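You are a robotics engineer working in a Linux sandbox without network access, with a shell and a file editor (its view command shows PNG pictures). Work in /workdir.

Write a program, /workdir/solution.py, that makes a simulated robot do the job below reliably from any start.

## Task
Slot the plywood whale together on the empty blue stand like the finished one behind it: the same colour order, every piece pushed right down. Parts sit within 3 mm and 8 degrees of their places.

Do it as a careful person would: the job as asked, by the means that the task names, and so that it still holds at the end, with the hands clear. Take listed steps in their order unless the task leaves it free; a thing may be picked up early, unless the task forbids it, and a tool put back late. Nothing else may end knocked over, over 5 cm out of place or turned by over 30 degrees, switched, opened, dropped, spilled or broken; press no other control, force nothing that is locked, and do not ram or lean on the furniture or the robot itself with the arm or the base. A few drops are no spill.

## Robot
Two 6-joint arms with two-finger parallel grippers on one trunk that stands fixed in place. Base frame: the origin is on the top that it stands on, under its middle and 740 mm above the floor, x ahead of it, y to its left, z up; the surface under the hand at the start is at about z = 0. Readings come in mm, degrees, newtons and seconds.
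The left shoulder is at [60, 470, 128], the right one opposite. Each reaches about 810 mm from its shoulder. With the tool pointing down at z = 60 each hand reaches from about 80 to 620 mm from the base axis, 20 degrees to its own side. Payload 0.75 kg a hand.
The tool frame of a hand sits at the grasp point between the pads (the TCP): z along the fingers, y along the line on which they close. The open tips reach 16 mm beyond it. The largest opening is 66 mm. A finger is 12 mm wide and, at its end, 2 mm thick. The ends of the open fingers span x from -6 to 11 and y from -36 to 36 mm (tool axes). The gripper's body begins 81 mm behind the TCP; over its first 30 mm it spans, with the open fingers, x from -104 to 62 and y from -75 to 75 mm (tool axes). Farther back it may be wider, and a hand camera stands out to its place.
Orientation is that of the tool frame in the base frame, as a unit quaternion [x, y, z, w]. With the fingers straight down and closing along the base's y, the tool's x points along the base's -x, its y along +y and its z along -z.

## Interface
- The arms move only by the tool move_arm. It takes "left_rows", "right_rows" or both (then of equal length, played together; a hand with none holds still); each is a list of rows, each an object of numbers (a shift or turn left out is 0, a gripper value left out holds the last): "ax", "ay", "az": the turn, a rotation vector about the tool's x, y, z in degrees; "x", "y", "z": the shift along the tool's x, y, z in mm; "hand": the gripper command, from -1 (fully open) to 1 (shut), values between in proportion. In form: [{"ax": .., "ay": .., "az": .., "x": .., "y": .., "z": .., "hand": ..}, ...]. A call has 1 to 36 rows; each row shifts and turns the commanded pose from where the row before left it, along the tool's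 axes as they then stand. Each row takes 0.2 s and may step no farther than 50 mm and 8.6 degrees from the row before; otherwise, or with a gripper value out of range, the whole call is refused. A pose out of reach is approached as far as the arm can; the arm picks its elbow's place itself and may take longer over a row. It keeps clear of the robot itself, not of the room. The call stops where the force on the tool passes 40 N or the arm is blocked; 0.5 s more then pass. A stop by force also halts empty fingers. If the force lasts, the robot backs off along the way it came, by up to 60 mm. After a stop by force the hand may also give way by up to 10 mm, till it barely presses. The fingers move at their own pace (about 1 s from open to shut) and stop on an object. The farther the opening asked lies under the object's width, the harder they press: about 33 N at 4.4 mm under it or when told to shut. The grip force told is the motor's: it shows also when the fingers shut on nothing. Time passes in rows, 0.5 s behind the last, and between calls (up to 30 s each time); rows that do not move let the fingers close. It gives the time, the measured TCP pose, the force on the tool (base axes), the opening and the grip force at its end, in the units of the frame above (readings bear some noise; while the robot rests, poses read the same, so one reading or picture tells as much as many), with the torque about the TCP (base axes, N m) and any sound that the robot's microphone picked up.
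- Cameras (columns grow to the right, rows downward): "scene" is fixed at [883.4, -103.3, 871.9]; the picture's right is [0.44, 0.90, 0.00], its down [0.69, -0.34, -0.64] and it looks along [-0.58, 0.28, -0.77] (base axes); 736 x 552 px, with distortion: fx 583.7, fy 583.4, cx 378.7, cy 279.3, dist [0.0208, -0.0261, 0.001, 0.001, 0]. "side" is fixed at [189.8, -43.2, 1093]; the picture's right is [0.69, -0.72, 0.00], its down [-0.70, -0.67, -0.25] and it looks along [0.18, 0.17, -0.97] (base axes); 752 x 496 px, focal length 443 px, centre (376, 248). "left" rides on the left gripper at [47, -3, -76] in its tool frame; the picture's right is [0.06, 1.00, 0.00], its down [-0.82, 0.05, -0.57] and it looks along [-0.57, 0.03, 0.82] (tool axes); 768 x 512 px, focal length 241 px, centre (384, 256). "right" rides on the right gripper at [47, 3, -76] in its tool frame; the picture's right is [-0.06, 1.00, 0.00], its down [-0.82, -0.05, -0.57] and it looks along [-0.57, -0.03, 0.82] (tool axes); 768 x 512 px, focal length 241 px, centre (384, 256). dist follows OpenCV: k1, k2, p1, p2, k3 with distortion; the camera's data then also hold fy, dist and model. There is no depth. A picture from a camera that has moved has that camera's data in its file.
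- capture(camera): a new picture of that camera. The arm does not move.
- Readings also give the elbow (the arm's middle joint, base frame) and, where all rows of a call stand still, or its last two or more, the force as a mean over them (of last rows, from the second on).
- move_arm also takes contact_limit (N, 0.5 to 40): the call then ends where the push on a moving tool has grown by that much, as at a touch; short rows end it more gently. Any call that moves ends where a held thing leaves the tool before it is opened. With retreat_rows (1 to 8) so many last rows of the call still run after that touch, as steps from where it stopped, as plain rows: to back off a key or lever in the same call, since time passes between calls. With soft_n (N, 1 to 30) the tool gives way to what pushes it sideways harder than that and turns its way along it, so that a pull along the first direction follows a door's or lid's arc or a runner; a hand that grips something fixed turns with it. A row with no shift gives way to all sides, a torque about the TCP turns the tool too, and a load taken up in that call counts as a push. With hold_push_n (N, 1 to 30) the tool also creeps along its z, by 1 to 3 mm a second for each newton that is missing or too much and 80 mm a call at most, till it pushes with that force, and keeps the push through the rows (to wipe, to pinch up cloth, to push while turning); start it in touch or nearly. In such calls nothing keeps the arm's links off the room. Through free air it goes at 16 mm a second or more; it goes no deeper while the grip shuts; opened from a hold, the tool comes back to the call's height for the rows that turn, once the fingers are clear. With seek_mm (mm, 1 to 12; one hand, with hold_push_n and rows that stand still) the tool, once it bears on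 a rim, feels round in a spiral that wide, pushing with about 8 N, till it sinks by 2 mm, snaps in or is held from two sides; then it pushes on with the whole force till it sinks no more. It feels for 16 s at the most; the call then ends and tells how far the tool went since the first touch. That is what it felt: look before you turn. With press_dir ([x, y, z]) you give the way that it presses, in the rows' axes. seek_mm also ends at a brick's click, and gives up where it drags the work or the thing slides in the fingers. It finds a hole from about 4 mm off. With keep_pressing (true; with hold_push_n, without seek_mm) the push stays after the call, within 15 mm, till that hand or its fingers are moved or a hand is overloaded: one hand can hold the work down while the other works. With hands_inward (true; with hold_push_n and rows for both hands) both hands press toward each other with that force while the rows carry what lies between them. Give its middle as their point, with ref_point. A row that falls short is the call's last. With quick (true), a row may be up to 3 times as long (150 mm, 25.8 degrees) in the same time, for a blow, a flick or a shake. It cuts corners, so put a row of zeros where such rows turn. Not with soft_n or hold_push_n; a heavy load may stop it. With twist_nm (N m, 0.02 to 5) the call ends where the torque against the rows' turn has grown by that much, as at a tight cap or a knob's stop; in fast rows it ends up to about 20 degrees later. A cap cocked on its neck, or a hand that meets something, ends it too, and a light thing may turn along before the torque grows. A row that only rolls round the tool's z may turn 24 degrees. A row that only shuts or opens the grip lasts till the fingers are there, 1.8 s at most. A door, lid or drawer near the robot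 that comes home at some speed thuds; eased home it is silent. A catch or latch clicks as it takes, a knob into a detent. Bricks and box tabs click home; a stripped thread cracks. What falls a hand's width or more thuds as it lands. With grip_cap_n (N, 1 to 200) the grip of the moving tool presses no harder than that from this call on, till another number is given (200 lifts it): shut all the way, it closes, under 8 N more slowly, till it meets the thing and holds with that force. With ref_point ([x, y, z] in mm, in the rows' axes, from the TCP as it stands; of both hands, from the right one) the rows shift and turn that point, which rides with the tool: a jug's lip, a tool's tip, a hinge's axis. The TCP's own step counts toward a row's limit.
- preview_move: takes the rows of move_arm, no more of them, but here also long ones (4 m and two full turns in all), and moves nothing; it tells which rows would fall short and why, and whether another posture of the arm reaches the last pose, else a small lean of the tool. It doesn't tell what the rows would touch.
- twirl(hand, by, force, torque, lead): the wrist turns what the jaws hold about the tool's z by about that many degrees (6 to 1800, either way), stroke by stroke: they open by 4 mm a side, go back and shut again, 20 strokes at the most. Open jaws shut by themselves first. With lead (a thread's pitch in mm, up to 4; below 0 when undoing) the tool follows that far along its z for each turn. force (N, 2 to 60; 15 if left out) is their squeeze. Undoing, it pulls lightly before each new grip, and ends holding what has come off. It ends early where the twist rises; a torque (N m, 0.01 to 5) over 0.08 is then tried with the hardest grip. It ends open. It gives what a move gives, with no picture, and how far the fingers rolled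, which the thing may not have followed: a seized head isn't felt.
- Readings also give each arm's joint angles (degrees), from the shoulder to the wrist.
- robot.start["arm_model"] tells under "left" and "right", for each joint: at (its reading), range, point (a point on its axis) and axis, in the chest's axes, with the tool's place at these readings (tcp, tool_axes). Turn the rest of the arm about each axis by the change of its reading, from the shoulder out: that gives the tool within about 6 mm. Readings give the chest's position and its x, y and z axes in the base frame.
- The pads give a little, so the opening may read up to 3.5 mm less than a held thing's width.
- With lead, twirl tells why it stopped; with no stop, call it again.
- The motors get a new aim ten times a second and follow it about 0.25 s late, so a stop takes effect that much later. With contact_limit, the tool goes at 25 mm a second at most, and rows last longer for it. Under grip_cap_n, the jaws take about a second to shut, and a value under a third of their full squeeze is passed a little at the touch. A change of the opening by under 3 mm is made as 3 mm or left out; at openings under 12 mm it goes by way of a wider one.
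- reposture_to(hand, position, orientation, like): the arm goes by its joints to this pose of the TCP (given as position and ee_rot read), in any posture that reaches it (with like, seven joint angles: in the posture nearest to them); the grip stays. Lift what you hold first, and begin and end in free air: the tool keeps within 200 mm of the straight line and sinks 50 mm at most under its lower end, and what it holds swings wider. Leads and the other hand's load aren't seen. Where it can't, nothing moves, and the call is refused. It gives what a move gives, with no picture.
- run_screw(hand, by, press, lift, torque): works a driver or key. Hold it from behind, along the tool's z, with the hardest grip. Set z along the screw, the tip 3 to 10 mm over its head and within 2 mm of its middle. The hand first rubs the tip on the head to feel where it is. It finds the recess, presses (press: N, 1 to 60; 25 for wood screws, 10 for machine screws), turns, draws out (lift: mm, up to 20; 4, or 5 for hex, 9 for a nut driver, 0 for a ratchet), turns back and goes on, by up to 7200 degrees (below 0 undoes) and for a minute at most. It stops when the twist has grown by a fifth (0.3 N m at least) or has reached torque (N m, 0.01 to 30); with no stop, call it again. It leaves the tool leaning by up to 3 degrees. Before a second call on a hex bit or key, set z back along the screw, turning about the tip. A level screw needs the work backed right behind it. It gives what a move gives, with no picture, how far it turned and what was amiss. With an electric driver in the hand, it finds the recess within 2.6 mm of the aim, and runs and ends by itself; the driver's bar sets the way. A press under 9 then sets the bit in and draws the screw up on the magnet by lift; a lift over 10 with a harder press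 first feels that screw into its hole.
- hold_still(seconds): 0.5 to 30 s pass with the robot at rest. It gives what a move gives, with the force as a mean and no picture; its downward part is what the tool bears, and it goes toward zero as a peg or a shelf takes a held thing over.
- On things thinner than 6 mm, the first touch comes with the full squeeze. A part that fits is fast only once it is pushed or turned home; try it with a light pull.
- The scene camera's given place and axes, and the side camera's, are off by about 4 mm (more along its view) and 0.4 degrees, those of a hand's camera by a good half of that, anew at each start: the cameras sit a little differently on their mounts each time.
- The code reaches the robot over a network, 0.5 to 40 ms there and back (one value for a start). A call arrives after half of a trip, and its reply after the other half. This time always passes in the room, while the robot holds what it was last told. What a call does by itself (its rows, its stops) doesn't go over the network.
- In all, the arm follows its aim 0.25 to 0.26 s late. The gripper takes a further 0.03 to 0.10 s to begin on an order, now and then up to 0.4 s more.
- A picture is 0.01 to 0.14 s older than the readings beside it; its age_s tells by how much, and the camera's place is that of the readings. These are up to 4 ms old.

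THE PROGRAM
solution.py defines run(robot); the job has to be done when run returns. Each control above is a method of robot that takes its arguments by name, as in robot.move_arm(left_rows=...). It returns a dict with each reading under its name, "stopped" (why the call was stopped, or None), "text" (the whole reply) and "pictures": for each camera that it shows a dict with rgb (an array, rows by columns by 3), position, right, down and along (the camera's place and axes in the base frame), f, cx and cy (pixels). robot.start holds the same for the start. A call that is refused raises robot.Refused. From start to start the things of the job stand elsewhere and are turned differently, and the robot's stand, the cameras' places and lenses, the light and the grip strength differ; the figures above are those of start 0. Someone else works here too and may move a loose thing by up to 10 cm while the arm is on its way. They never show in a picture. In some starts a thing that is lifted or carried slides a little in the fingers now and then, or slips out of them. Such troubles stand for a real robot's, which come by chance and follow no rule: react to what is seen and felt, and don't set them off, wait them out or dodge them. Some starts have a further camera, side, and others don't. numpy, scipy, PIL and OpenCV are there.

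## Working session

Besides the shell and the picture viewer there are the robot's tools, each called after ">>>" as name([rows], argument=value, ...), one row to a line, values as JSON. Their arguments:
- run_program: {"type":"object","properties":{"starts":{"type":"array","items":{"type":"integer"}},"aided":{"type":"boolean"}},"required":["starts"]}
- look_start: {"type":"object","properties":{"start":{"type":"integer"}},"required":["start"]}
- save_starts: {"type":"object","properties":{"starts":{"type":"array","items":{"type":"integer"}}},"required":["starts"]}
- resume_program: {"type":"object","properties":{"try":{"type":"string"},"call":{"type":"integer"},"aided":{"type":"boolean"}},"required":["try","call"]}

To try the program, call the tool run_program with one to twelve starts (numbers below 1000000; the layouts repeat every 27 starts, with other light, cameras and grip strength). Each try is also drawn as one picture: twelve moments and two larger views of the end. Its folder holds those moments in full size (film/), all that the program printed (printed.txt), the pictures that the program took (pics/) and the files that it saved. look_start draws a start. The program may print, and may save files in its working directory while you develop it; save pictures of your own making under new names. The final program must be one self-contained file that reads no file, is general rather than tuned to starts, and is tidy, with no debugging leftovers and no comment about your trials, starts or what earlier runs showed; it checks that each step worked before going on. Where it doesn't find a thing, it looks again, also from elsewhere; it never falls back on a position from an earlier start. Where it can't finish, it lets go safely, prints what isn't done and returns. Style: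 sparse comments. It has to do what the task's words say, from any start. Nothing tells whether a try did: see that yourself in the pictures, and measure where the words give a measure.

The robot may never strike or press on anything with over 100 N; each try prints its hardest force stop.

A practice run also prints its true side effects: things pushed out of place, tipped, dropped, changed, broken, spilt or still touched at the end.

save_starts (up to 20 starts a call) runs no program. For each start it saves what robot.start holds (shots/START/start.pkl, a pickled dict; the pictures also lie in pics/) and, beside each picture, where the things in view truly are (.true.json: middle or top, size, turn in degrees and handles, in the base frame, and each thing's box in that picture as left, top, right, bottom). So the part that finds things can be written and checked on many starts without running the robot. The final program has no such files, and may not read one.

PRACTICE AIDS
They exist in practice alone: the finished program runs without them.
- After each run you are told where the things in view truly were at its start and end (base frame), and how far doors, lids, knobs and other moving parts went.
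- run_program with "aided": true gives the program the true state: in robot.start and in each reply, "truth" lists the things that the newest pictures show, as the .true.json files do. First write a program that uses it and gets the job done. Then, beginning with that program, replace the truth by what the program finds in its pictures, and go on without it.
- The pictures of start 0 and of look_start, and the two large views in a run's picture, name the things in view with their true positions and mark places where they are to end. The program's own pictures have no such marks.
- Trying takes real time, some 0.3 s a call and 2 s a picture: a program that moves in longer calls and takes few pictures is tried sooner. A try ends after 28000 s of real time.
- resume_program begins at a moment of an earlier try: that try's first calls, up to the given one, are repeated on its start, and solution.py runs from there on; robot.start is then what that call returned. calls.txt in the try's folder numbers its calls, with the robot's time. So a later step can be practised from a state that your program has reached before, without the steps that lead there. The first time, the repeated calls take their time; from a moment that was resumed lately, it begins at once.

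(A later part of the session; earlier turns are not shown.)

```bash
cd /workdir; cat src/a_geom.py src/b_shape.py src/c_kit.py src/f_plan.py src/g_cell.py
```

```text
import functools
import itertools
from collections import namedtuple

import cv2
import numpy as np
from scipy import ndimage
from scipy.optimize import linear_sum_assignment
from scipy.spatial.distance import cdist
from scipy.spatial.transform import Rotation


# ---------------------------------------------------------------- frames

def frame(p=(0, 0, 0), R=np.eye(3)):
    T = np.eye(4)
    T[:3, :3], T[:3, 3] = R, p
    return T


def shift(x=0.0, y=0.0, z=0.0):
    return frame((x, y, z))


def turn(axis, degrees):
    return frame(R=Rotation.from_euler(axis, degrees, degrees=True).as_matrix())


def inv(T):
    return frame(-T[:3, :3].T @ T[:3, 3], T[:3, :3].T)


def apply(T, points):
    return np.asarray(points, float) @ T[:3, :3].T + T[:3, 3]


def from_vec(v):
    """Six numbers (a shift in mm, a rotation vector in degrees) as a frame."""
    return frame(v[:3], Rotation.from_rotvec(v[3:], degrees=True).as_matrix())


def to_vec(T):
    return np.r_[T[:3, 3], Rotation.from_matrix(T[:3, :3]).as_rotvec(degrees=True)]


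def heading(T):
    return np.degrees(np.arctan2(T[1, 0], T[0, 0]))


def on_table(x, y, yaw):
    return shift(x, y) @ turn("z", yaw)


def unit(v):
    return v / np.maximum(np.linalg.norm(v, axis=-1, keepdims=True), 1e-9)


# ---------------------------------------------------------------- shapes

class Shape:
    """An extruded outline: an upright plate (x, z) or a slab that lies flat (x, y)."""
    CELL, RIM = 0.5, 12.0

    def __init__(self, outline, thick, upright=True, bevel=0.3):
        poly = np.array(outline, float)
        if cv2.contourArea(poly.astype(np.float32), oriented=True) < 0:
            poly = poly[::-1]
        self.poly, self.half, self.bevel, self.upright = poly, thick / 2, bevel, upright
        self.place = turn("x", 90) if upright else shift(z=thick / 2)
        sides = np.roll(poly, -1, 0) - poly
        self.side_normal = unit(sides[:, ::-1] * [1, -1])
        before = np.roll(sides, 1, 0)
        self.convex = before[:, 0] * sides[:, 1] - before[:, 1] * sides[:, 0] > 0
        ends = np.cumsum(np.linalg.norm(sides, axis=1))
        along = np.arange(0.6, ends[-1], 1.25)
        k = np.searchsorted(ends, along)
        self.rim = poly[k] + sides[k] - unit(sides[k]) * (ends[k] - along)[:, None]
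        self.rim_normal = self.side_normal[k]
        self.low, self.high = poly.min(0), poly.max(0)
        self.middle = apply(self.place, np.r_[(self.low + self.high) / 2, 0])
        self.upside_down = shift(*self.middle) @ turn("y", 180) @ shift(*-self.middle)
        self.radius = np.linalg.norm(np.r_[self.high - self.low, thick]) / 2
        size = np.ceil((self.high - self.low + 2 * self.RIM) / self.CELL).astype(int)
        mask = np.zeros(size[::-1], np.uint8)
        cv2.fillPoly(mask, [np.round(self.cells(poly) * 16).astype(np.int32)], 1, shift=4)
        self.field = (ndimage.distance_transform_edt(mask == 0) - ndimage.distance_transform_edt(mask)) * self.CELL
        pitch, margin = np.sqrt((mask.sum() * self.CELL ** 2) / 50).round(), 1.5 + 1.2 * self.half
        around = (self.rim + margin * self.rim_normal)[::int(pitch)]
        self.within = np.vstack([self.in_space(self.inner_points(pitch, 1.5), w) for w in ([0] if upright else [-self.half, self.half])])
        self.around = self.in_space((around[self.outside(around) > 0.8 * margin] / 2).round() * 2)

    def in_space(self, uv, w=0.0):
        return apply(self.place, np.c_[uv, np.full(len(uv), w)])

    def cells(self, uv):
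        return (uv - self.low + self.RIM) / self.CELL

    def outside(self, uv):
        """Signed distance from the outline."""
        c = self.cells(uv)
        k = np.clip(np.round(c), 0, np.array(self.field.shape[::-1]) - 1).astype(int)
        return self.field[k[..., 1], k[..., 0]] + np.linalg.norm(np.maximum(abs(c - k) - 0.5, 0), axis=-1) * self.CELL

    def distance(self, points):
        p = apply(inv(self.place), points)
        d = np.stack([self.outside(p[..., :2]), abs(p[..., 2]) - self.half], -1)
        return np.linalg.norm(np.maximum(d, 0), axis=-1) + np.minimum(d.max(-1), 0)

    def inner_points(self, pitch, margin):
        nx, ny = (self.high - self.low) // pitch / 2
        grid = np.mgrid[-nx:nx + 0.5, -ny:ny + 0.5].reshape(2, -1).T * pitch + (self.low + self.high) / 2
        return grid[self.outside(grid) < -margin]

    def balls(self, T):
        """Balls that fill a plate which lies at T."""
        spots = np.vstack([(self.rim - self.half * self.rim_normal)[::5], self.inner_points(14, 6)])
        return np.c_[apply(T, self.in_space(spots)), np.full(len(spots), self.half)]

    def contour(self, eye):
        """Points of the silhouette seen from eye, with the surface normals there."""
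        eye = apply(inv(self.place), eye)
        facing = ((eye[:2] - self.rim) * self.rim_normal).sum(1) > 0
        points, tangents, outward = [], [], []
        for s in (-1, 1):
            k = facing != (s * eye[2] > self.half)
            n, one = self.rim_normal[k], np.ones((k.sum(), 1))
            points.append(np.hstack([self.rim[k] - self.bevel * n, one * s * (self.half - self.bevel)]))
            tangents.append(np.hstack([n[:, ::-1] * [-1, 1], 0 * one]))
            outward.append(np.hstack([n, s * one]))
        facing = ((eye[:2] - self.poly) * self.side_normal).sum(1) > 0
        k = self.convex & (facing != np.roll(facing, 1))
        n, one = unit(self.side_normal + np.roll(self.side_normal, 1, 0))[k], np.ones((k.sum(), 1))
        for w in np.linspace(-1, 1, int(self.half * 1.4)) * (self.half - 1.2 - self.bevel):
            points.append(np.hstack([self.poly[k] - self.bevel * n, w * one]))
            tangents.append(one * [0, 0, 1])
            outward.append(np.hstack([n, 0 * one]))
        points, tangents, outward = map(np.vstack, (points, tangents, outward))
        normals = unit(np.cross(tangents, points - eye))
        normals *= np.sign((normals * outward).sum(1))[:, None]
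        R = self.place[:3, :3]
        return apply(self.place, points + self.bevel * normals), normals @ R.T

    def hit(self, eye, points):
        """Where the rays from eye through the points first enter the shape (1: at the point)."""
        back = inv(self.place)
        eye = apply(back, eye)
        rays = apply(back, points) - eye
        with np.errstate(divide="ignore", invalid="ignore"):
            a, b = (np.r_[self.low, -self.half] - eye) / rays, (np.r_[self.high, self.half] - eye) / rays
        t, end = np.maximum(np.minimum(a, b).max(1), 0), np.maximum(a, b).min(1)
        found = np.full(len(rays), np.inf)
        speed = np.linalg.norm(rays[:, :2], axis=1) + 1e-6
        live = np.flatnonzero(t <= end)
        for _ in range(40):
            if not len(live):
                break
            d = self.outside(eye[:2] + rays[live, :2] * t[live, None])
            found[live[d < 0]] = t[live[d < 0]]
            t[live] += np.maximum(d, 0.7) / speed[live]
            live = live[(d >= 0) & (t[live] <= end[live])]
        return found


def rounded_box(length, width, radius):
    arc = np.radians(np.linspace(0, 90, 5))
    corner = np.c_[length / 2 - radius + radius * np.cos(arc), width / 2 - radius + radius * np.sin(arc)]
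    return np.vstack([corner, corner[::-1] * [-1, 1], -corner, corner[::-1] * [1, -1]])


# ---------------------------------------------------------------- the kit (mm)

PLY = 6.0
GROOVE_PITCH, LAST_GROOVE, ACROSS_BLOCK = 42.0, 63.0, shift(z=8) @ turn("z", -90)
STAND_TOP, TAB_DEPTH = 24.0, 16.0
IN_RAIL, ON_STAND = shift(z=8), shift(-6.6, 0, STAND_TOP - TAB_DEPTH)
# from the head: place along the back, slot bottom, the back's height on the head's and on the tail's side
SLOTS = [(-89.1, 111.8, 126.7, 130.9), (-59.3, 85.9, 133.6, 133.9), (-31.4, 84.7, 132.9, 131.4), (-3.5, 82.7, 128.3, 125.5),
         (24.4, 78.7, 120.5, 116.8), (52.3, 72.6, 110.3, 105.7), (80.3, 67.6, 98.8, 95.5), (135.8, 121.4, 138.8, 136.8)]
RIB_SIZES = {"red": (58, 106), "orange": (57.6, 104.5), "yellow": (55.6, 99.3), "green": (52.7, 91.2), "blue": (48.6, 81), "purple": (43.9, 70)}
TABS = [(-69.2, -33.7), (46.9, 70.2)]


def back_slot(x, bottom, left, right):
    lip = min(left, right)
    side = np.array([(5.5, lip), (3.45, lip - 4.9), (3.45, bottom)])
    return [(x + 5.5, right + 0.01), *(side + [x, 0]), *(side[::-1] * [-1, 1] + [x, 0]), (x - 5.5, left + 0.01)]


def body_outline():
    line = [(-122.2, 75.8), (-120.1, 64.4), (-115.4, 54.3), (-108, 46.2), (-99, 41.8), (-85.5, 39.3)]
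    for a, b in TABS:
        line += [(a, 38.4), (a, 1.2), (a + 1, 0.2), (b - 1, 0.2), (b, 1.2), (b, 38.8)]
    line += [(85.6, 41.2), (100.4, 44.5), (115.6, 50.3), (129.4, 58.7), (140.7, 70), (148.2, 84), (152.4, 99.6),
             (154.4, 114.3), (153.1, 126.3), (147.7, 134.2), *back_slot(*SLOTS[-1]), (122.8, 134.5), (119, 127.7),
             (118.4, 117.4), (116.8, 106.9), (112, 100.4), (104.6, 95.8), (95.8, 94.5)]
    for slot in SLOTS[-2::-1]:
        line += back_slot(*slot)
    return line + [(-100.3, 123.6), (-110.3, 115.9), (-117.6, 105.3), (-121.7, 90.4)]


def slotted(half, depth):
    """A symmetric piece from the right half of its outline, with a slot up from its foot."""
    half = np.vstack([[(3.3, depth), (3.3, 5), (5.5, 0)], half])
    return np.vstack([half, half[half[:, 0] > 0][::-1] * [-1, 1]])


def arc(x, z, radius, first, last, count):
    angle = np.radians(np.linspace(first, last, count))
    return (radius * np.c_[np.cos(angle), np.sin(angle)] + [x, z]).round(2)


def rib_outline(width, height, power=2.62, cut=0.82):
    circle = arc(0, 0, 1000, -np.degrees(np.arcsin(cut ** (power / 2))), 90, 26) / 1000
    oval = np.sign(circle) * abs(circle) ** (2 / power)
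    return slotted((oval + [0, cut]) * [width / 2, height / (1 + cut)], height / 2 - 1)


def in_slot(slot, depth):
    return shift(slot[0], 0, slot[1] - depth) @ turn("z", 90)


DEPTHS = [18.2, *(height / 2 - 1 for _, height in RIB_SIZES.values()), 18.2]
SPOUT = slotted([(14, 0), (15, 1), (15, 40.5), *arc(17, 50.5, 10, -85, 112, 12), (11, 59), *arc(0, 60, 11, 15, 90, 6)], DEPTHS[0])
TAIL = slotted([(15.5, 0), (17.2, 3), (17, 16), (17.6, 27), (19, 31.8), (21.3, 35.5), (26.9, 40.6), (34, 45.5), (37.6, 49), (40.2, 53.1),
                (42.4, 57.5), (43.4, 62), (43.3, 65.3), (42.3, 68), (40, 69.9), (37.2, 70.8), (28.2, 70.9), (19.2, 69.2), (14.8, 67.5),
                (10.8, 65), (5, 59.3), (2.6, 57.2), (0, 56.5)], DEPTHS[-1])

BODY = Shape(body_outline(), PLY)
PIECES = [Shape(line, PLY) for line in [SPOUT, *(rib_outline(*size) for size in RIB_SIZES.values()), TAIL]]
STAND = Shape(rounded_box(220, 90, 6), STAND_TOP, False, 0.8)
RAIL = Shape(rounded_box(200, 56, 4), 22, False, 2)
BLOCK = Shape(rounded_box(176, 84, 4), 22, False, 2)


# ---------------------------------------------------------------- grasps and postures

Grasp = namedtuple("Grasp", "price frame width")
BACK_OFF = shift(z=-36)


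def opening(width):
    return min(width + 16, WIDE)


def pinch(spot, tilt):
    """The tool's frame on a plate's faces: pads at the spot, leaning by tilt, the camera on the side of x."""
    return shift(spot[0], 0, spot[1]) @ turn("y", 180 + tilt) @ turn("z", 180) @ shift(*-PAD)


def piece_grasps(shape):
    """Pinches near the top of a piece."""
    spots, grasps = shape.inner_points(1.0, 3), []
    for tilt, off_middle in itertools.product(range(-30, 91, 10), (1, 0)):
        s, c = np.sin(np.radians(tilt)), np.cos(np.radians(tilt))
        pad = spots[:, None] + np.array([(8, -4.5), (8, 4.5), (0, -6), (0, 6), (-11, 0)]) @ [[-s, -c], [c, -s]]
        depth, side = shape.outside(pad), pad[:, :4, 0] * np.sign(tilt + 1)
        cost = ((depth[:, :4] + 1).clip(0).sum(1) + 0.3 * abs(depth[:, 4] - 2) + 0.1 * abs(spots[:, 0]) - 0.12 * spots[:, 1]
                + 3 * off_middle * (8 - side.min(1)).clip(0))
        spot = spots[cost.argmin()]
        price = ((tilt - 35) / 30) ** 2 + abs(spot[0]) / 15
        grasps += [Grasp(price, turn("z", flip) @ pinch(spot, tilt), PLY) for flip in (0, 180)]
    return grasps


def body_grasps():
    """Pinches on the teeth between the body's slots."""
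    grasps = []
    for (x, *_, near), (beyond, _, far, _) in zip(SLOTS[:6], SLOTS[1:7]):
        spot = (x + beyond) / 2, (near + far) / 2 - 12
        for tilt, flip in itertools.product(range(-60, 61, 10), (0, 180)):
            price = ((tilt - 10) / 25) ** 2 + ((spot[0] - 5) / 35) ** 2
            grasps.append(Grasp(price, shift(spot[0]) @ turn("z", flip) @ pinch((0, spot[1]), tilt), PLY))
    return grasps


def rim_grasps(shape):
    """Pinches from all sides, for a plate that isn't upright."""
    grasps, every = [], int(shape.radius / 4.5)
    for point, normal in zip(shape.rim[::every], shape.rim_normal[::every]):
        if shape.outside(point - 11 * normal) < -7 and shape.outside(point + 20 * normal) > 15:
            x, z = point - 11 * normal
            lean = np.degrees(np.arctan2(*normal))
            grasps += [Grasp(8, shift(x, 0, z) @ turn("y", lean + tilt) @ turn("z", flip) @ pinch((0, 0), 0), PLY)
                       for tilt in (-35, 0, 35) for flip in (0, 180)]
    return grasps


def edge_grasps(x, z, width):
    """Grasps by the fingertips across a plate that lies on one face."""
    return [Grasp(8 + abs(tilt) / 8, shift(x, 0, z) @ turn("x", side + tilt) @ turn("z", roll) @ shift(-5.5, 0, -13.8 - abs(tilt) / 11), width)
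            for side in (90, -90) for roll in (90, -90) for tilt in (0, -15, 15, -32, 32, -48, 48)]


def strain(arm, poses, gap, room, least):
    """A cost for going through the poses with fingers this wide; inf where it can't."""
    q = arm.chain.joints(np.array(poses))
    slack = joint_room(q).min()
    if slack < least:
        return np.inf
    clear = room.clearance(*arm.chain.balls(q, hand_balls(gap)), far=8).min()
    return np.inf if clear < least else (max(0, 16 - slack) / 8) ** 2 + ((8 - clear) / 4) ** 2


def pick_strain(arm, pose, grasp, room):
    T = pose @ grasp.frame
    return grasp.price / 2 + strain(arm, [T, T @ BACK_OFF, shift(z=60) @ T], opening(grasp.width), room, 2.5 if grasp.width == PLY else -1)


def crowding(held, wanted):
    """A cost for how near the two hands of a handover come; inf if they might touch."""
    a, b = hand_balls(opening(held.width)), hand_balls(opening(wanted.width))
    gap = (cdist(apply(held.frame, a[:, :3]), apply(wanted.frame, b[:, :3])) - a[:, 3:] - b[:, 3]).min()
    return np.inf if gap < 4 else (max(0, 13 - gap) / 2) ** 2


def cheapest(options, count):
    """Of options that begin with their cost."""
    return sorted((option for option in options if np.isfinite(option[0])), key=lambda option: option[0])[:count]


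def meeting_place(giver, held, taker, wanted, room, rng):
    """A pose of the part in the air at which both arms can hold it; None if there is none."""
    count = 3000
    T = np.tile(np.eye(4), (count, 1, 1))
    lean = rng.normal(0, (0, 25, 18), (count, 3)) + rng.uniform(-180, 180, (count, 1)) * [1, 0, 0]
    lean[:, 1:] *= 1 if held.width == PLY else 3
    T[:, :3, :3] = Rotation.from_euler("ZYX", lean, degrees=True).as_matrix()
    T[:, :3, 3] = rng.uniform((130, -90, 250), (400, 90, 380), (count, 3)) - T[:, :3, :3] @ held.frame[:3, 3]
    q = [arm.chain.joints(T @ grasp.frame @ move) for arm, grasp in ((giver, held), (taker, wanted)) for move in (np.eye(4), BACK_OFF)]
    slack = np.min([joint_room(each) for each in q], axis=0)
    cost = -np.minimum(slack, 25) + 0.15 * np.linalg.norm(lean[:, 1:], axis=1) + 0.03 * (abs(q[0][:, 3:]) + abs(q[2][:, 3:])).sum(1)
    for k in [k for k in np.argsort(cost) if slack[k] > 4][:25]:
        one, other = giver.balls(q[0][k], PALM), taker.balls(q[2][k], PALM)
        links = len(one) - len(PALM)
        gaps = cdist(one[:, :3], other[:, :3]) - one[:, 3:] - other[:, 3]
        if min(gaps[:links].min(), gaps[:, :links].min()) > 25 and min(room.clearance(b[:, :3], b[:, 3]) for b in (one, other)) > 45:
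            return T[k]
    return None


def viewpoints(arm, points, rng, count, distances, heights):
    """Joints and camera frames from which the arm's camera has one of the points in front of its fingers."""
    around = np.c_[rng.uniform(-180, 180, count), 90 + rng.uniform(*heights, count), 180 + rng.normal(0, 25, count)]
    T = np.tile(np.eye(4), (count, 1, 1))
    T[:, :3, :3] = Rotation.from_euler("ZYZ", around, degrees=True).as_matrix()
    T[:, :3, 3] = rng.choice(np.atleast_2d(points), count) - T[:, :3, 2] * rng.uniform(*distances, (count, 1))
    T[:, :3, :3] = T[:, :3, :3] @ spin(1, rng.uniform(4, 34, count))
    T = T @ shift(*-arm.camera.pose[:3, 3])
    q = arm.chain.joints(T)
    good = joint_room(q) > 3
    return q[good], T[good] @ arm.camera.pose


# ---------------------------------------------------------------- moving and looking

PARKED = np.array([5, -35, 115, 0, 80, 0.0])
EFFORT = np.array([1, 1, 1, 0.5, 0.5, 0.35])
UNKNOWN_HEIGHT, WALLS = 155.0, (-200.0, 600.0)
# how far a thing may lie from where it is believed to be (mm and degrees, along and about its axes)
ON_TABLE = np.array([1, 1, 0, 0, 0, 0.4])
IN_GROOVE = np.array([1.0, 0.3, 0.2, 1.0, 0.7, 0.6])
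IN_HAND = np.array([1.5, 0.2, 1.5, 0.6, 3.0, 0.6])
BY_EDGES = np.array([2, 0.5, 1.5, 2, 6, 3])
IN_SLOT = np.array([0.3, 0.3, 2.0, 0.8, 0.8, 1.0])
IN_STAND = np.array([0.3, 0.2, 0.2, 1.0, 0.15, 0.2])
FALLEN = np.array([4, 4, 4, 8, 5, 8])
FLAT = np.array([3, 0.3, 3, 0.5, 4, 0.5])


class Cell:
    """The arms, the cameras, and the things whose places are known."""

    def __init__(self, robot):
        self.robot, self.belief, self.rng = robot, Belief(), np.random.default_rng(0)
        self.arms = [Arm(name, robot, self.belief) for name in ("left", "right")]
        self.arms[1].other, self.arms[0].other = self.arms
        self.fixtures = fixtures([arm.told for arm in self.arms])
        self.balance = {name: table_balance(picture["rgb"]) for name, picture in robot.start["pictures"].items()}
        self.fixed = [Thing(name, pose=camera_pose(robot.start["pictures"][name])) for name in ("scene", "side") if name in self.balance]
        for camera in self.fixed:
            self.belief.loosen(camera, (4, 4, 7, 0.4, 0.4, 0.4))
        self.holders, self.scene, self.walls, self.lost_at = [], [], WALLS, None

    def missing(self, things):
        return [t for t in things if t not in self.scene]

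    def holder(self, thing):
        return next((arm for arm in self.arms if thing.rides_on(arm.hand)), None)

    def group(self, *roots):
        return [t for t in self.scene if any(t.rides_on(root) for root in roots)]

    def roots(self):
        return [t for t in self.scene if t.parent is None]

    def room(self, arm=None, but=None, balls=(), floor=None):
        """What is in an arm's way; without an arm, what is in the way of both."""
        things = [t for t in self.scene if t is not but and self.holder(t) is None]
        balls = [self.fixtures, *balls] + ([] if arm is None else [arm.other.balls()])
        if floor is None:
            floor = UNKNOWN_HEIGHT if self.missing(self.holders) else 0.0
        return Room(things, np.vstack(balls), floor, self.walls)

    def table_top(self):
        """The outline of the things that stand on the table, within which there is surely table."""
        corners = [apply(t.world(), t.shape.in_space(t.shape.poly)) for t in self.roots()] + [self.fixtures[self.fixtures[:, 2] < 10, :3]]
        return cv2.convexHull(np.vstack(corners)[:, :2].astype(np.float32))

    def go_to_any(self, arm, postures, margin=22):
        """Travels through free air to the first posture that has a way; parks the other arm if it is empty and hinders."""
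        if arm.load is not None and arm.load.meshed():
            raise Stuck(f"the {arm.load.name} is still in its slot")
        for _ in range(2):
            room = self.room(arm)
            for q in postures[:4]:
                if joint_room(q) > -3 and room.clearance(*arm.chain.balls(q, arm.bulk())) > 1:
                    way = find_way(arm.chain, arm.bulk(), room, arm.q, q, margin, self.rng)
                    if way is not None:
                        return arm.travel(way)
            if postures[0] is not PARKED and arm.other.load is None:
                self.park(arm.other)
            margin *= 0.6
        raise Stuck(f"no way for the {arm.name} arm")

    def go(self, arm, q, margin=22):
        self.go_to_any(arm, [q], margin)

    def gaps(self, arm, postures):
        return self.room(arm, floor=0).clearance(*arm.chain.balls(np.nan_to_num(postures), arm.bulk()))

    def make_room(self, arm, postures):
        """Parks the other arm if it is near this one at any of the postures."""
        other = arm.other.balls()
        for q in postures:
            own = arm.balls(np.nan_to_num(q))
            if (cdist(own[:, :3], other[:, :3]) - own[:, 3:] - other[:, 3]).min() < 50:
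                return self.park(arm.other)

    def park(self, arm):
        if abs(arm.q - PARKED).max() > 5:
            self.go(arm, PARKED)

    def capture(self, camera):
        picture = self.robot.capture(camera=camera.name)["pictures"][camera.name]
        balls = np.vstack([self.fixtures] + [arm.balls(hand=hand_balls(arm.gap)) for arm in self.arms])
        return View(picture, camera, balls, self.balance[camera.name])

    def match(self, views, subjects):
        coarse = [view for view in views if subjects and self.belief.spread(view.camera)[3:].max() > 0.8]
        return Fit(self.belief, views, self.group(*subjects), self.scene, coarse)

    def slack(self, thing):
        """How loosely a thing lies once it is found anew, and about which frame."""
        arm = self.holder(thing)
        if arm is not None:
            return IN_HAND if arm.gap < 2 * PLY else BY_EDGES, inv(thing.pose) @ shift(*PAD)
        return (FALLEN, shift(*thing.shape.middle)) if thing.shape.upright else (4 * ON_TABLE, np.eye(4))

    def shifted(self, views, thing):
        """The pose nearby, on the table or between the fingers, at which the thing covers its colours better, if any."""
        group, middle = self.group(thing), apply(thing.world(), thing.shape.middle)
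        if self.holder(thing) is None:
            plane, reach, degrees, pitch = shift(*middle[:2]), (125, 125), 45, 4
        else:
            plane, reach, degrees, pitch = frame(middle, thing.world()[:3, :3]) @ turn("x", 90), (50, 50), 75, 2
        hunt = Hunt(views, [t for t in self.scene if t not in group])
        score, move = hunt.sweep(group, plane, reach, degrees, pitch)
        better = score > max(hunt.sweep(group, plane, (0, 0), 0, pitch)[0] + 0.12, 0.2)
        return [thing.pose @ inv(thing.world()) @ move @ thing.world()] if better else []

    def try_poses(self, views, thing, poses, others=()):
        """Fits from each pose, a tumbled thing also upside down. Gives the best support, the belief before and after, and the fit."""
        before, results, captive = self.belief.remember(), [], thing.parent is not None and thing.meshed()
        for pose in poses + [pose @ thing.shape.upside_down for pose in poses if thing.tumbled]:
            self.belief.put(thing, thing.parent, pose, np.zeros(6))
            self.belief.loosen(thing, *self.slack(thing))
            start, fit = self.belief.remember(), self.match(views, [*others, thing])
            share, count = fit.support(*self.group(thing))
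            results.append((share * (count > 25 and (thing.meshed() or not captive)), start, self.belief.remember(), fit))
            self.belief.recall(before)
        return max(results, key=lambda result: result[0])

    def look(self, cameras, *subjects):
        """Corrects the belief by new pictures. What doesn't lie on its edges is sought nearby; what is gone is forgotten."""
        views = [self.capture(camera) for camera in cameras]
        before = self.belief.remember()
        fit = self.match(views, subjects)
        for subject in subjects:
            share, count = fit.support(*self.group(subject))
            if count < 25 or share > (0.88 if subject.tumbled else 0.72):
                continue
            after, others = self.belief.remember(), [s for s in subjects if s is not subject and s in self.scene]
            self.belief.recall(before)
            self.match(views, others)
            elsewhere = self.shifted(views, subject)
            self.belief.recall(before)
            anew, *outcome = self.try_poses(views, subject, elsewhere + [subject.pose], others)
            if anew > max(share + 0.12, 0.55):
                before, after, fit = outcome
            self.belief.recall(after)
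            if max(share, anew) < 0.55 and self.holder(subject) is None and self.gone(views, subject):
                self.forget(subject)
                self.belief.recall(before)
                fit = self.match(views, others)
        return views, fit

    def gone(self, views, thing):
        """Whether the pictures show the bare table in the thing's place."""
        bare = np.concatenate([view.showing(thing, self.scene, "table") for view in views])
        return len(bare) > 12 and bare.mean() > 0.5

    def forget(self, thing):
        self.scene, self.lost_at = [t for t in self.scene if not t.rides_on(thing)], thing.world()[:2, 3]

    def blind_eye(self, arm, pose, balls=()):
        """What the arm's camera would see at this pose, past its open fingers and other balls."""
        hand = hand_balls(WIDE).copy()
        hand[:, :3] = apply(pose @ inv(arm.camera.pose), hand[:, :3])
        return Eye(self.robot.start["pictures"][arm.name], Thing("eye", pose=pose), np.vstack([hand, *balls]))

    def free_viewpoints(self, arm, points, distances):
        q, cameras = viewpoints(arm, points, self.rng, 1500, distances, (30, 85))
        free = np.flatnonzero(self.room(arm).clearance(*arm.chain.balls(q[:250], hand_balls(WIDE))) > 45)[:80]
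        return q[free], cameras[free]
```

```bash
cd /workdir; cat src/e_arm.py
```

```text
# ---------------------------------------------------------------- arms

JOINT_LOW = np.array([-170, -95, 24, -168, 16, -168.0])
JOINT_HIGH = np.array([170, 66, 165, 168, 120, 168.0])
UPPER_ARM, FOREARM, HAND = np.array([60, 0, 300.0]), 300.0, 199.7
PAD = np.array([5.0, 0, 7.0])
WIDE, EMPTY = 66.0, 2.0
# along the tool's z: a finger's back and front, and how far its outside stands from the gap
FINGER = np.array([(-70, -21, 21, 28), (-55, -29, 30, 28), (-40, -25, 28, 26), (-20, -15, 18, 18), (0, -6, 14, 9), (16, 0, 11, 2)], float)
PALM = np.array([(x, y, -96, 20) for x in (-16, 6) for y in np.linspace(-60, 60, 7)]
                + [(x, y, z, 19) for x in (-103, -82, -60) for y in (-10, 10) for z in (-105, -126)]
                + [(52, y, -84, 14) for y in (-12, 12)] + [(36, 0, -100, 20)] + [(0, 0, z, 42) for z in (-135, -170, -205)], float)


def spin(axis, degrees):
    """Rotation matrices about y (1) or z (2) for an array of angles."""
    c, s = np.cos(np.radians(degrees)), np.sin(np.radians(degrees))
    R = np.zeros(np.shape(degrees) + (3, 3))
    i, j = (axis + 1) % 3, (axis + 2) % 3
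    R[..., axis, axis], R[..., i, i], R[..., j, j], R[..., i, j], R[..., j, i] = 1, c, c, -s, s
    return R


@functools.lru_cache
def hand_balls(gap):
    """Balls (centre and radius, tool frame) that fill the hand."""
    balls = []
    for z in (14, 9, 4, -2, -8, -15, -22, -30, -39, -49, -60, -72):
        back, front, out = (np.interp(z, FINGER[:, 0], FINGER[:, k]) for k in (1, 2, 3))
        inner = (16 - z) * 0.12
        r = max((out - inner) / 2, 1.5)
        count = int(np.ceil((front - back - 2 * r) / max(r, 4))) + 1
        balls += [(x, s * (gap / 2 + out - r), z, r) for x in np.linspace(back + r, front - r, count) for s in (-1, 1)]
    return np.vstack([balls, PALM])


class Chain(Thing):
    """An arm's tool frame on its base. Joints: waist, shoulder, elbow, forearm roll, wrist pitch, wrist roll."""

    def __init__(self, shoulder):
        super().__init__("arm", Thing("shoulder", pose=shift(*shoulder)))
        self.sign, self.q, self.offsets = -np.sign(shoulder[1]), np.zeros(6), np.zeros(6)
        self.known = (None, None)

    def world(self):
        key = self.q.tobytes() + self.offsets.tobytes() + self.parent.pose.tobytes()
        if key != self.known[0]:
            self.known = (key, self.tool(self.q))
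        return self.known[1]

    def nudge(self, move):
        self.offsets = self.offsets + move

    def lever(self):
        return self.jacobian(self.q)

    def links(self, q):
        """The axis of each joint, a point on it, and the tool's frame."""
        q, base = q + self.offsets, self.parent.pose
        waist = base[:3, :3] @ spin(2, self.sign * q[..., 0])
        upper = waist @ spin(1, q[..., 1])
        fore = upper @ spin(1, q[..., 2])
        wrist = fore @ spin(2, self.sign * q[..., 3]) @ spin(1, q[..., 4])
        elbow = base[:3, 3] + upper @ UPPER_ARM
        centre = elbow + fore[..., 2] * FOREARM
        T = np.zeros(q.shape[:-1] + (4, 4))
        T[..., :3, :3], T[..., :3, 3], T[..., 3, 3] = wrist @ spin(2, self.sign * q[..., 5]), centre + wrist[..., 2] * HAND, 1
        axes = [self.sign * waist[..., 2], upper[..., 1], upper[..., 1], self.sign * fore[..., 2], wrist[..., 1], self.sign * wrist[..., 2]]
        shoulder = np.broadcast_to(base[:3, 3], elbow.shape)
        return np.stack(axes, -2), np.stack([shoulder, shoulder, elbow, centre, centre, centre], -2), T

    def tool(self, q):
        return self.links(q)[2]

    def joints(self, T):
        """The joints for tool frames, with nan beyond reach."""
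        T = inv(self.parent.pose) @ T
        w = T[..., :3, 3] - T[..., :3, 2] * HAND
        d, upper = np.linalg.norm(w, axis=-1), np.linalg.norm(UPPER_ARM)
        crook = np.arctan2(UPPER_ARM[0], UPPER_ARM[2])
        with np.errstate(invalid="ignore"):
            elbow = np.degrees(np.arccos((d * d - upper ** 2 - FOREARM ** 2) / (2 * upper * FOREARM)) + crook)
            lift = np.degrees(np.arccos(w[..., 2] / d) - np.arccos((d * d + upper ** 2 - FOREARM ** 2) / (2 * d * upper)) - crook)
        waist = np.degrees(np.arctan2(w[..., 1], w[..., 0]))
        R = np.swapaxes(spin(2, waist) @ spin(1, lift + elbow), -1, -2) @ T[..., :3, :3]
        roll, pitch, twist = np.degrees([np.arctan2(R[..., 1, 2], R[..., 0, 2]), np.arccos(R[..., 2, 2].clip(-1, 1)),
                                         np.arctan2(R[..., 2, 1], -R[..., 2, 0])])
        return np.stack([self.sign * waist, lift, elbow, self.sign * roll, pitch, self.sign * twist], -1) - self.offsets

    def weight(self, q):
        """The torque (N m) that the arm's weight puts on each joint."""
        axes, points, T = self.links(q)
        shoulder, elbow, wrist = (points[..., k:k + 1, :] for k in (1, 2, 3))
        loads = [(7.8, 0.3 * shoulder + 0.7 * elbow, 2), (7.2, 0.45 * elbow + 0.55 * wrist, 4),
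                 (8.8, (T @ [-15, 0, -115, 1])[..., None, :3], 6)]
        return sum((np.cross(at - points, [0, 0, -newtons / 1000]) * axes).sum(-1) * (np.arange(6) < borne_by)
                   for newtons, at, borne_by in loads)

    def jacobian(self, q):
        """The tool's shift (mm) and turn (degrees) in its own axes for a degree of each joint."""
        axes, points, T = self.links(q)
        return np.hstack([np.radians(np.cross(axes, T[:3, 3] - points)) @ T[:3, :3], axes @ T[:3, :3]]).T

    def balls(self, q, hand):
        """Centres and radii of balls that fill the arm and the given hand."""
        _, points, T = self.links(q)
        shoulder, elbow, wrist = points[..., 1:2, :], points[..., 2:3, :], points[..., 3:4, :]
        t = np.linspace(0, 0.86, 7)[:, None]
        centres = [shoulder + (elbow - shoulder) * (t[4:] + 0.1), elbow + (wrist - elbow) * t,
                   hand[:, :3] @ np.swapaxes(T[..., :3, :3], -1, -2) + T[..., None, :3, 3]]
        return np.concatenate(centres, -2), np.r_[[70] * 3, 55, 48, [42] * 5, hand[:, 3]]


def joint_room(q):
    """Degrees to the nearest joint limit; negative beyond it."""
    return np.nan_to_num(np.minimum(q - JOINT_LOW, JOINT_HIGH - q), nan=-99).min(-1)


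def fixtures(chains):
    """Balls that fill the mast and the arms' bases."""
    balls = [(0, 0, 15, 55), (0, 0, 60, 44)] + [(-0.31 * (z - 70), 0, z, 27) for z in range(100, 900, 30)]
    for chain in chains:
        x, y, _ = chain.parent.pose[:3, 3]
        balls += [(x, y, 45, 74), (x, y, 115, 62), (x - 135, y, 20, 68)]
        balls += [(x + 88 * np.cos(a), y + 88 * np.sin(a), 5, 22) for a in np.radians(range(0, 360, 20))]
    return np.array(balls, float)


class Room:
    """What an arm has to keep away from."""

    def __init__(self, things, balls, floor, walls):
        self.solids = [(t.shape, inv(t.world() @ t.shape.place)) for t in things]
        self.balls, self.floor, self.walls = balls, floor, walls

    def clearance(self, centres, radii, far=60.0):
        """The least gap in each posture, up to far."""
        shape = centres.shape[:-1]
        points, radii = centres.reshape(-1, 3), np.broadcast_to(radii, shape).ravel()
        gap = np.minimum(np.min([points[:, 2] - self.floor, points[:, 0] - self.walls[0], self.walls[1] - points[:, 0]], axis=0) - radii, far)
        low = np.flatnonzero(points[:, 2] - radii < 420)
        for solid, back in self.solids:
            p = apply(back, points[low])
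            near = np.maximum(np.maximum(solid.low - p[:, :2], p[:, :2] - solid.high).max(1), abs(p[:, 2]) - solid.half) - radii[low] < gap[low]
            k = low[near]
            gap[k] = np.minimum(gap[k], solid.distance(apply(solid.place, p[near])) - radii[k])
        for part in np.array_split(np.arange(len(points)), len(points) // 4000 + 1):
            p = points[part]
            reach = self.balls[:, 3:] + radii.max() + far
            balls = self.balls[((self.balls[:, :3] > p.min(0) - reach) & (self.balls[:, :3] < p.max(0) + reach)).all(1)]
            if len(balls):
                gap[part] = np.minimum(gap[part], (cdist(p, balls[:, :3]) - balls[:, 3]).min(1) - radii[part])
        return gap.reshape(shape).min(-1)


def densify(chain, way, mm, degrees):
    """Points along straight joint moves, no farther apart than this at the tool."""
    out = [way[0]]
    for a, b in zip(way, way[1:]):
        T = chain.tool(np.linspace(a, b, 9))
        length = np.linalg.norm(np.diff(T[:, :3, 3], axis=0), axis=1).max() * 8
        angle = Rotation.from_matrix(np.swapaxes(T[:-1, :3, :3], 1, 2) @ T[1:, :3, :3]).magnitude().max() * 8
        count = int(max(length / mm, np.degrees(angle) / degrees, abs(b - a).max() / degrees / 1.3)) + 1
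        out += list(np.linspace(a, b, count + 1)[1:])
    return np.array(out)


def find_way(chain, hand, room, start, goal, margin, rng):
    """Joint waypoints that keep the margin, which may taper to what the two ends have."""
    def gaps(q):
        return room.clearance(*chain.balls(q, hand), far=margin + 1)

    ends = np.array([start, goal])
    end_gaps, end_points = gaps(ends), chain.tool(ends)[:, :3, 3]
    weights = np.array([1, 1, 1, 0.5, 0.5, 0.35])

    def free(a, b):
        q = densify(chain, [a, b], 12, 4)
        away = cdist(chain.tool(q)[:, :3, 3], end_points) + 2 * cdist(q * weights, ends * weights)
        need = np.minimum(margin, (end_gaps - 2 + 0.12 * away).min(1))
        return all((gaps(q[k::4]) >= need[k::4]).all() for k in (2, 0, 1, 3) if k < len(q))

    if free(start, goal):
        return [start, goal]
    trees = [[[start]], [[goal]]]
    for count in range(700):
        own, other = trees[count % 2], trees[1 - count % 2]
        branch = own[rng.integers(len(own))]
        T = chain.tool(branch[-1])
        if count < 120 or rng.random() < 0.5:
            q = chain.joints(shift(*rng.normal((0, 0, 70), 45)) @ T @ shift(z=-rng.uniform(0, 70)))
        else:
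            q = branch[-1] + rng.normal(0, 20, 6) / weights
        if rng.random() < 0.4:
            q = q + (ends[1 - count % 2] - q) * rng.uniform(0, 0.6, 6)
        if joint_room(q) < 0 or gaps(q) < margin or not free(branch[-1], q):
            continue
        own.append(branch + [q])
        for twig in sorted(other, key=lambda w: np.linalg.norm((w[-1] - q) * weights) + 15 * len(w))[:3]:
            if free(q, twig[-1]):
                way = own[-1] + twig[::-1]
                way = way[::-1] if count % 2 else way
                for k in range(len(way) - 2, 0, -1):
                    if free(way[k - 1], way[k + 1]):
                        del way[k]
                return way
    return None


class Stuck(Exception):
    """A step that didn't work."""


class NotNow(Stuck):
    """A step for which there is no way as things stand."""


def reading(state, name):
    return frame(state[name + "_position"], Rotation.from_quat(state[name + "_ee_rot"]).as_matrix())


class Arm:
    """Moves one arm. Its aim is set off from the wanted joints by their sag and friction."""
    SAG = np.array([0, 0.13, 0.12, 0.5, 0.35, 0])
    FRICTION, FRICTION_BY_LOAD = np.array([0.12, 0.22, 0.25, 0.18, 0.17, 0.2]), np.array([0, 0.075, 0.05, 0, 0, 0])
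    PLAY = np.array([0.3, 0.3, 0.3, 0.1, 0.1, 0.1])

    def __init__(self, name, robot, belief):
        self.name, self.robot, self.belief, start = name, robot, belief, robot.start
        shoulder = np.round(np.add(start["chest position"], start["arm_model"][name]["point"][1]))
        self.told, self.chain = Chain(shoulder), Chain(shoulder)
        self.hand = Thing(name + " hand", self.chain)
        self.camera = Thing(name, self.hand, inv(reading(start, name)) @ camera_pose(start["pictures"][name]))
        belief.loosen(self.chain.parent, (4, 4, 2, 0.5, 0.5, 0.5))
        belief.loosen(self.chain, (0.8, 0.8, 1, 2.2, 2, 2))
        belief.loosen(self.camera, (1.8, 1.8, 2.2, 0.2, 0.2, 0.2))
        self.other, self.load, self.friction = None, None, self.FRICTION.copy()
        self.doubt = np.tile(np.diag([0.0, 0.01]), (6, 1, 1))
        self.read(start)
        self.guess_aim()

    def read(self, state):
        coarse, fine = np.delete(state[self.name + "_joint angles"], 2), self.told.joints(reading(state, self.name))
        self.q = self.chain.q = fine if abs(fine - coarse).max() < 2 else coarse
        self.gap = state[self.name + "_finger_gap"]

    def guess_aim(self):
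        self.aim = self.q - self.SAG * self.told.weight(self.q)
        self.doubt[:, 0, 0] += 0.2

    def pose(self):
        return self.hand.world()

    def bulk(self):
        """Balls that fill the hand and its load, in the tool's frame."""
        if self.load is None:
            return hand_balls(self.gap)
        return np.vstack([hand_balls(self.gap), self.load.shape.balls(self.load.pose)])

    def balls(self, q=None, hand=None):
        return np.column_stack(self.chain.balls(self.q if q is None else q, self.bulk() if hand is None else hand))

    def send(self, rows):
        for first in range(0, len(rows), 36):
            try:
                state = self.robot.move_arm(**{self.name + "_rows": rows[first:first + 36]})
            except self.robot.Refused as refusal:
                self.guess_aim()
                raise Stuck(str(refusal)) from refusal
            self.read(state)
            self.other.read(state)
            self.belief.put(self.hand, self.chain, np.eye(4), self.PLAY)
            self.belief.loosen(self.other.hand, self.PLAY / 4)
            if state["stopped"]:
                self.guess_aim()
                raise Stuck(f"the {self.name} arm was stopped: {state['stopped']}")
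        for arm in (self, self.other):
            if arm.load is not None and arm.gap < EMPTY:
                raise Stuck(f"the {arm.load.name} slipped out of the {arm.name} hand")

    def follow(self, path, free=True):
        """Goes through the joint positions, one to a row, then eases off so that the joints don't creep."""
        start = self.q
        way = np.clip(np.diff(np.vstack([start, path]), axis=0) * len(path) / 0.08, -1, 1)
        load = self.told.weight(path)
        rests = path - self.SAG * load
        aims = rests + way * (self.friction + self.FRICTION_BY_LOAD * abs(load))
        T = self.told.tool(densify(self.told, np.vstack([self.aim, aims, aims[-1], aims[-1], rests[-1]]), 45, 8))
        self.aim = rests[-1]
        self.send([dict(zip(("x", "y", "z", "ax", "ay", "az"), to_vec(inv(a) @ b).tolist())) for a, b in zip(T, T[1:])])
        self.doubt += np.diag([1, 0.04]) * (0.002 + (0.003 * np.linalg.norm(path[-1] - start)) ** 2)
        if free:
            self.learn(path[-1] - self.q, way[-1])

    def learn(self, miss, way):
        """Shares what each joint missed by between a wrong aim and its friction."""
        slopes = np.c_[np.ones(6), way] * (abs(way) > 0.9)[:, None]
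        shared = (self.doubt @ slopes[..., None])[..., 0]
        gain = shared / ((slopes * shared).sum(1, keepdims=True) + 0.15 ** 2)
        self.doubt -= gain[:, :, None] * shared[:, None]
        miss = miss.clip(-1, 1)
        self.aim = self.aim - gain[:, 0] * miss
        self.friction = np.clip(self.friction + gain[:, 1] * miss, self.FRICTION - 0.2, self.FRICTION + 0.35)

    def travel(self, way):
        path = densify(self.chain, way, 3, 0.6)
        done, picks = 0, []
        for _ in path:
            done += min(int(min(done + 3, len(path) - done) ** 0.65), 10)
            if done >= len(path) - 1:
                break
            picks.append(done)
        self.follow(path[picks + [-1]])

    def line(self, goal, pace=6.0, free=True):
        start = self.pose()
        move = to_vec(inv(start) @ goal)
        count = int(max(np.linalg.norm(move[:3]), 3 * np.linalg.norm(move[3:])) / pace) + 1
        shares = np.r_[np.arange(1, count), count - 0.35, count] / count
        path = self.chain.joints(np.array([start @ from_vec(move * share) for share in shares]))
        if joint_room(path).min() < -3:
            raise Stuck(f"the {self.name} arm can't reach")
        self.follow(path, free)

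    def settle(self, goal, spots, within, tries=4):
        """Corrects till these spots of the tool's frame are near where the goal has them; height counts less."""
        for _ in range(tries):
            miss = (apply(self.pose(), spots) - apply(goal, spots)) * [1, 1, 0.4]
            if np.linalg.norm(miss, axis=-1).max() < within:
                return
            self.line(goal)

    def rise_if_stretched(self):
        """A straight elbow may balk at bending, and the hand then sinks."""
        if self.q[2] < 16:
            self.travel([self.q, self.q - [0, 12, 0, 0, 12, 0]])

    def relax(self):
        self.follow(self.q[None], free=False)

    def grip(self, gap):
        self.send([{"hand": float(np.clip(1 - gap / 33, -1, 1))}])

    def open_to(self, gap):
        if abs(self.gap - gap) > 3:
            self.grip(gap)
```

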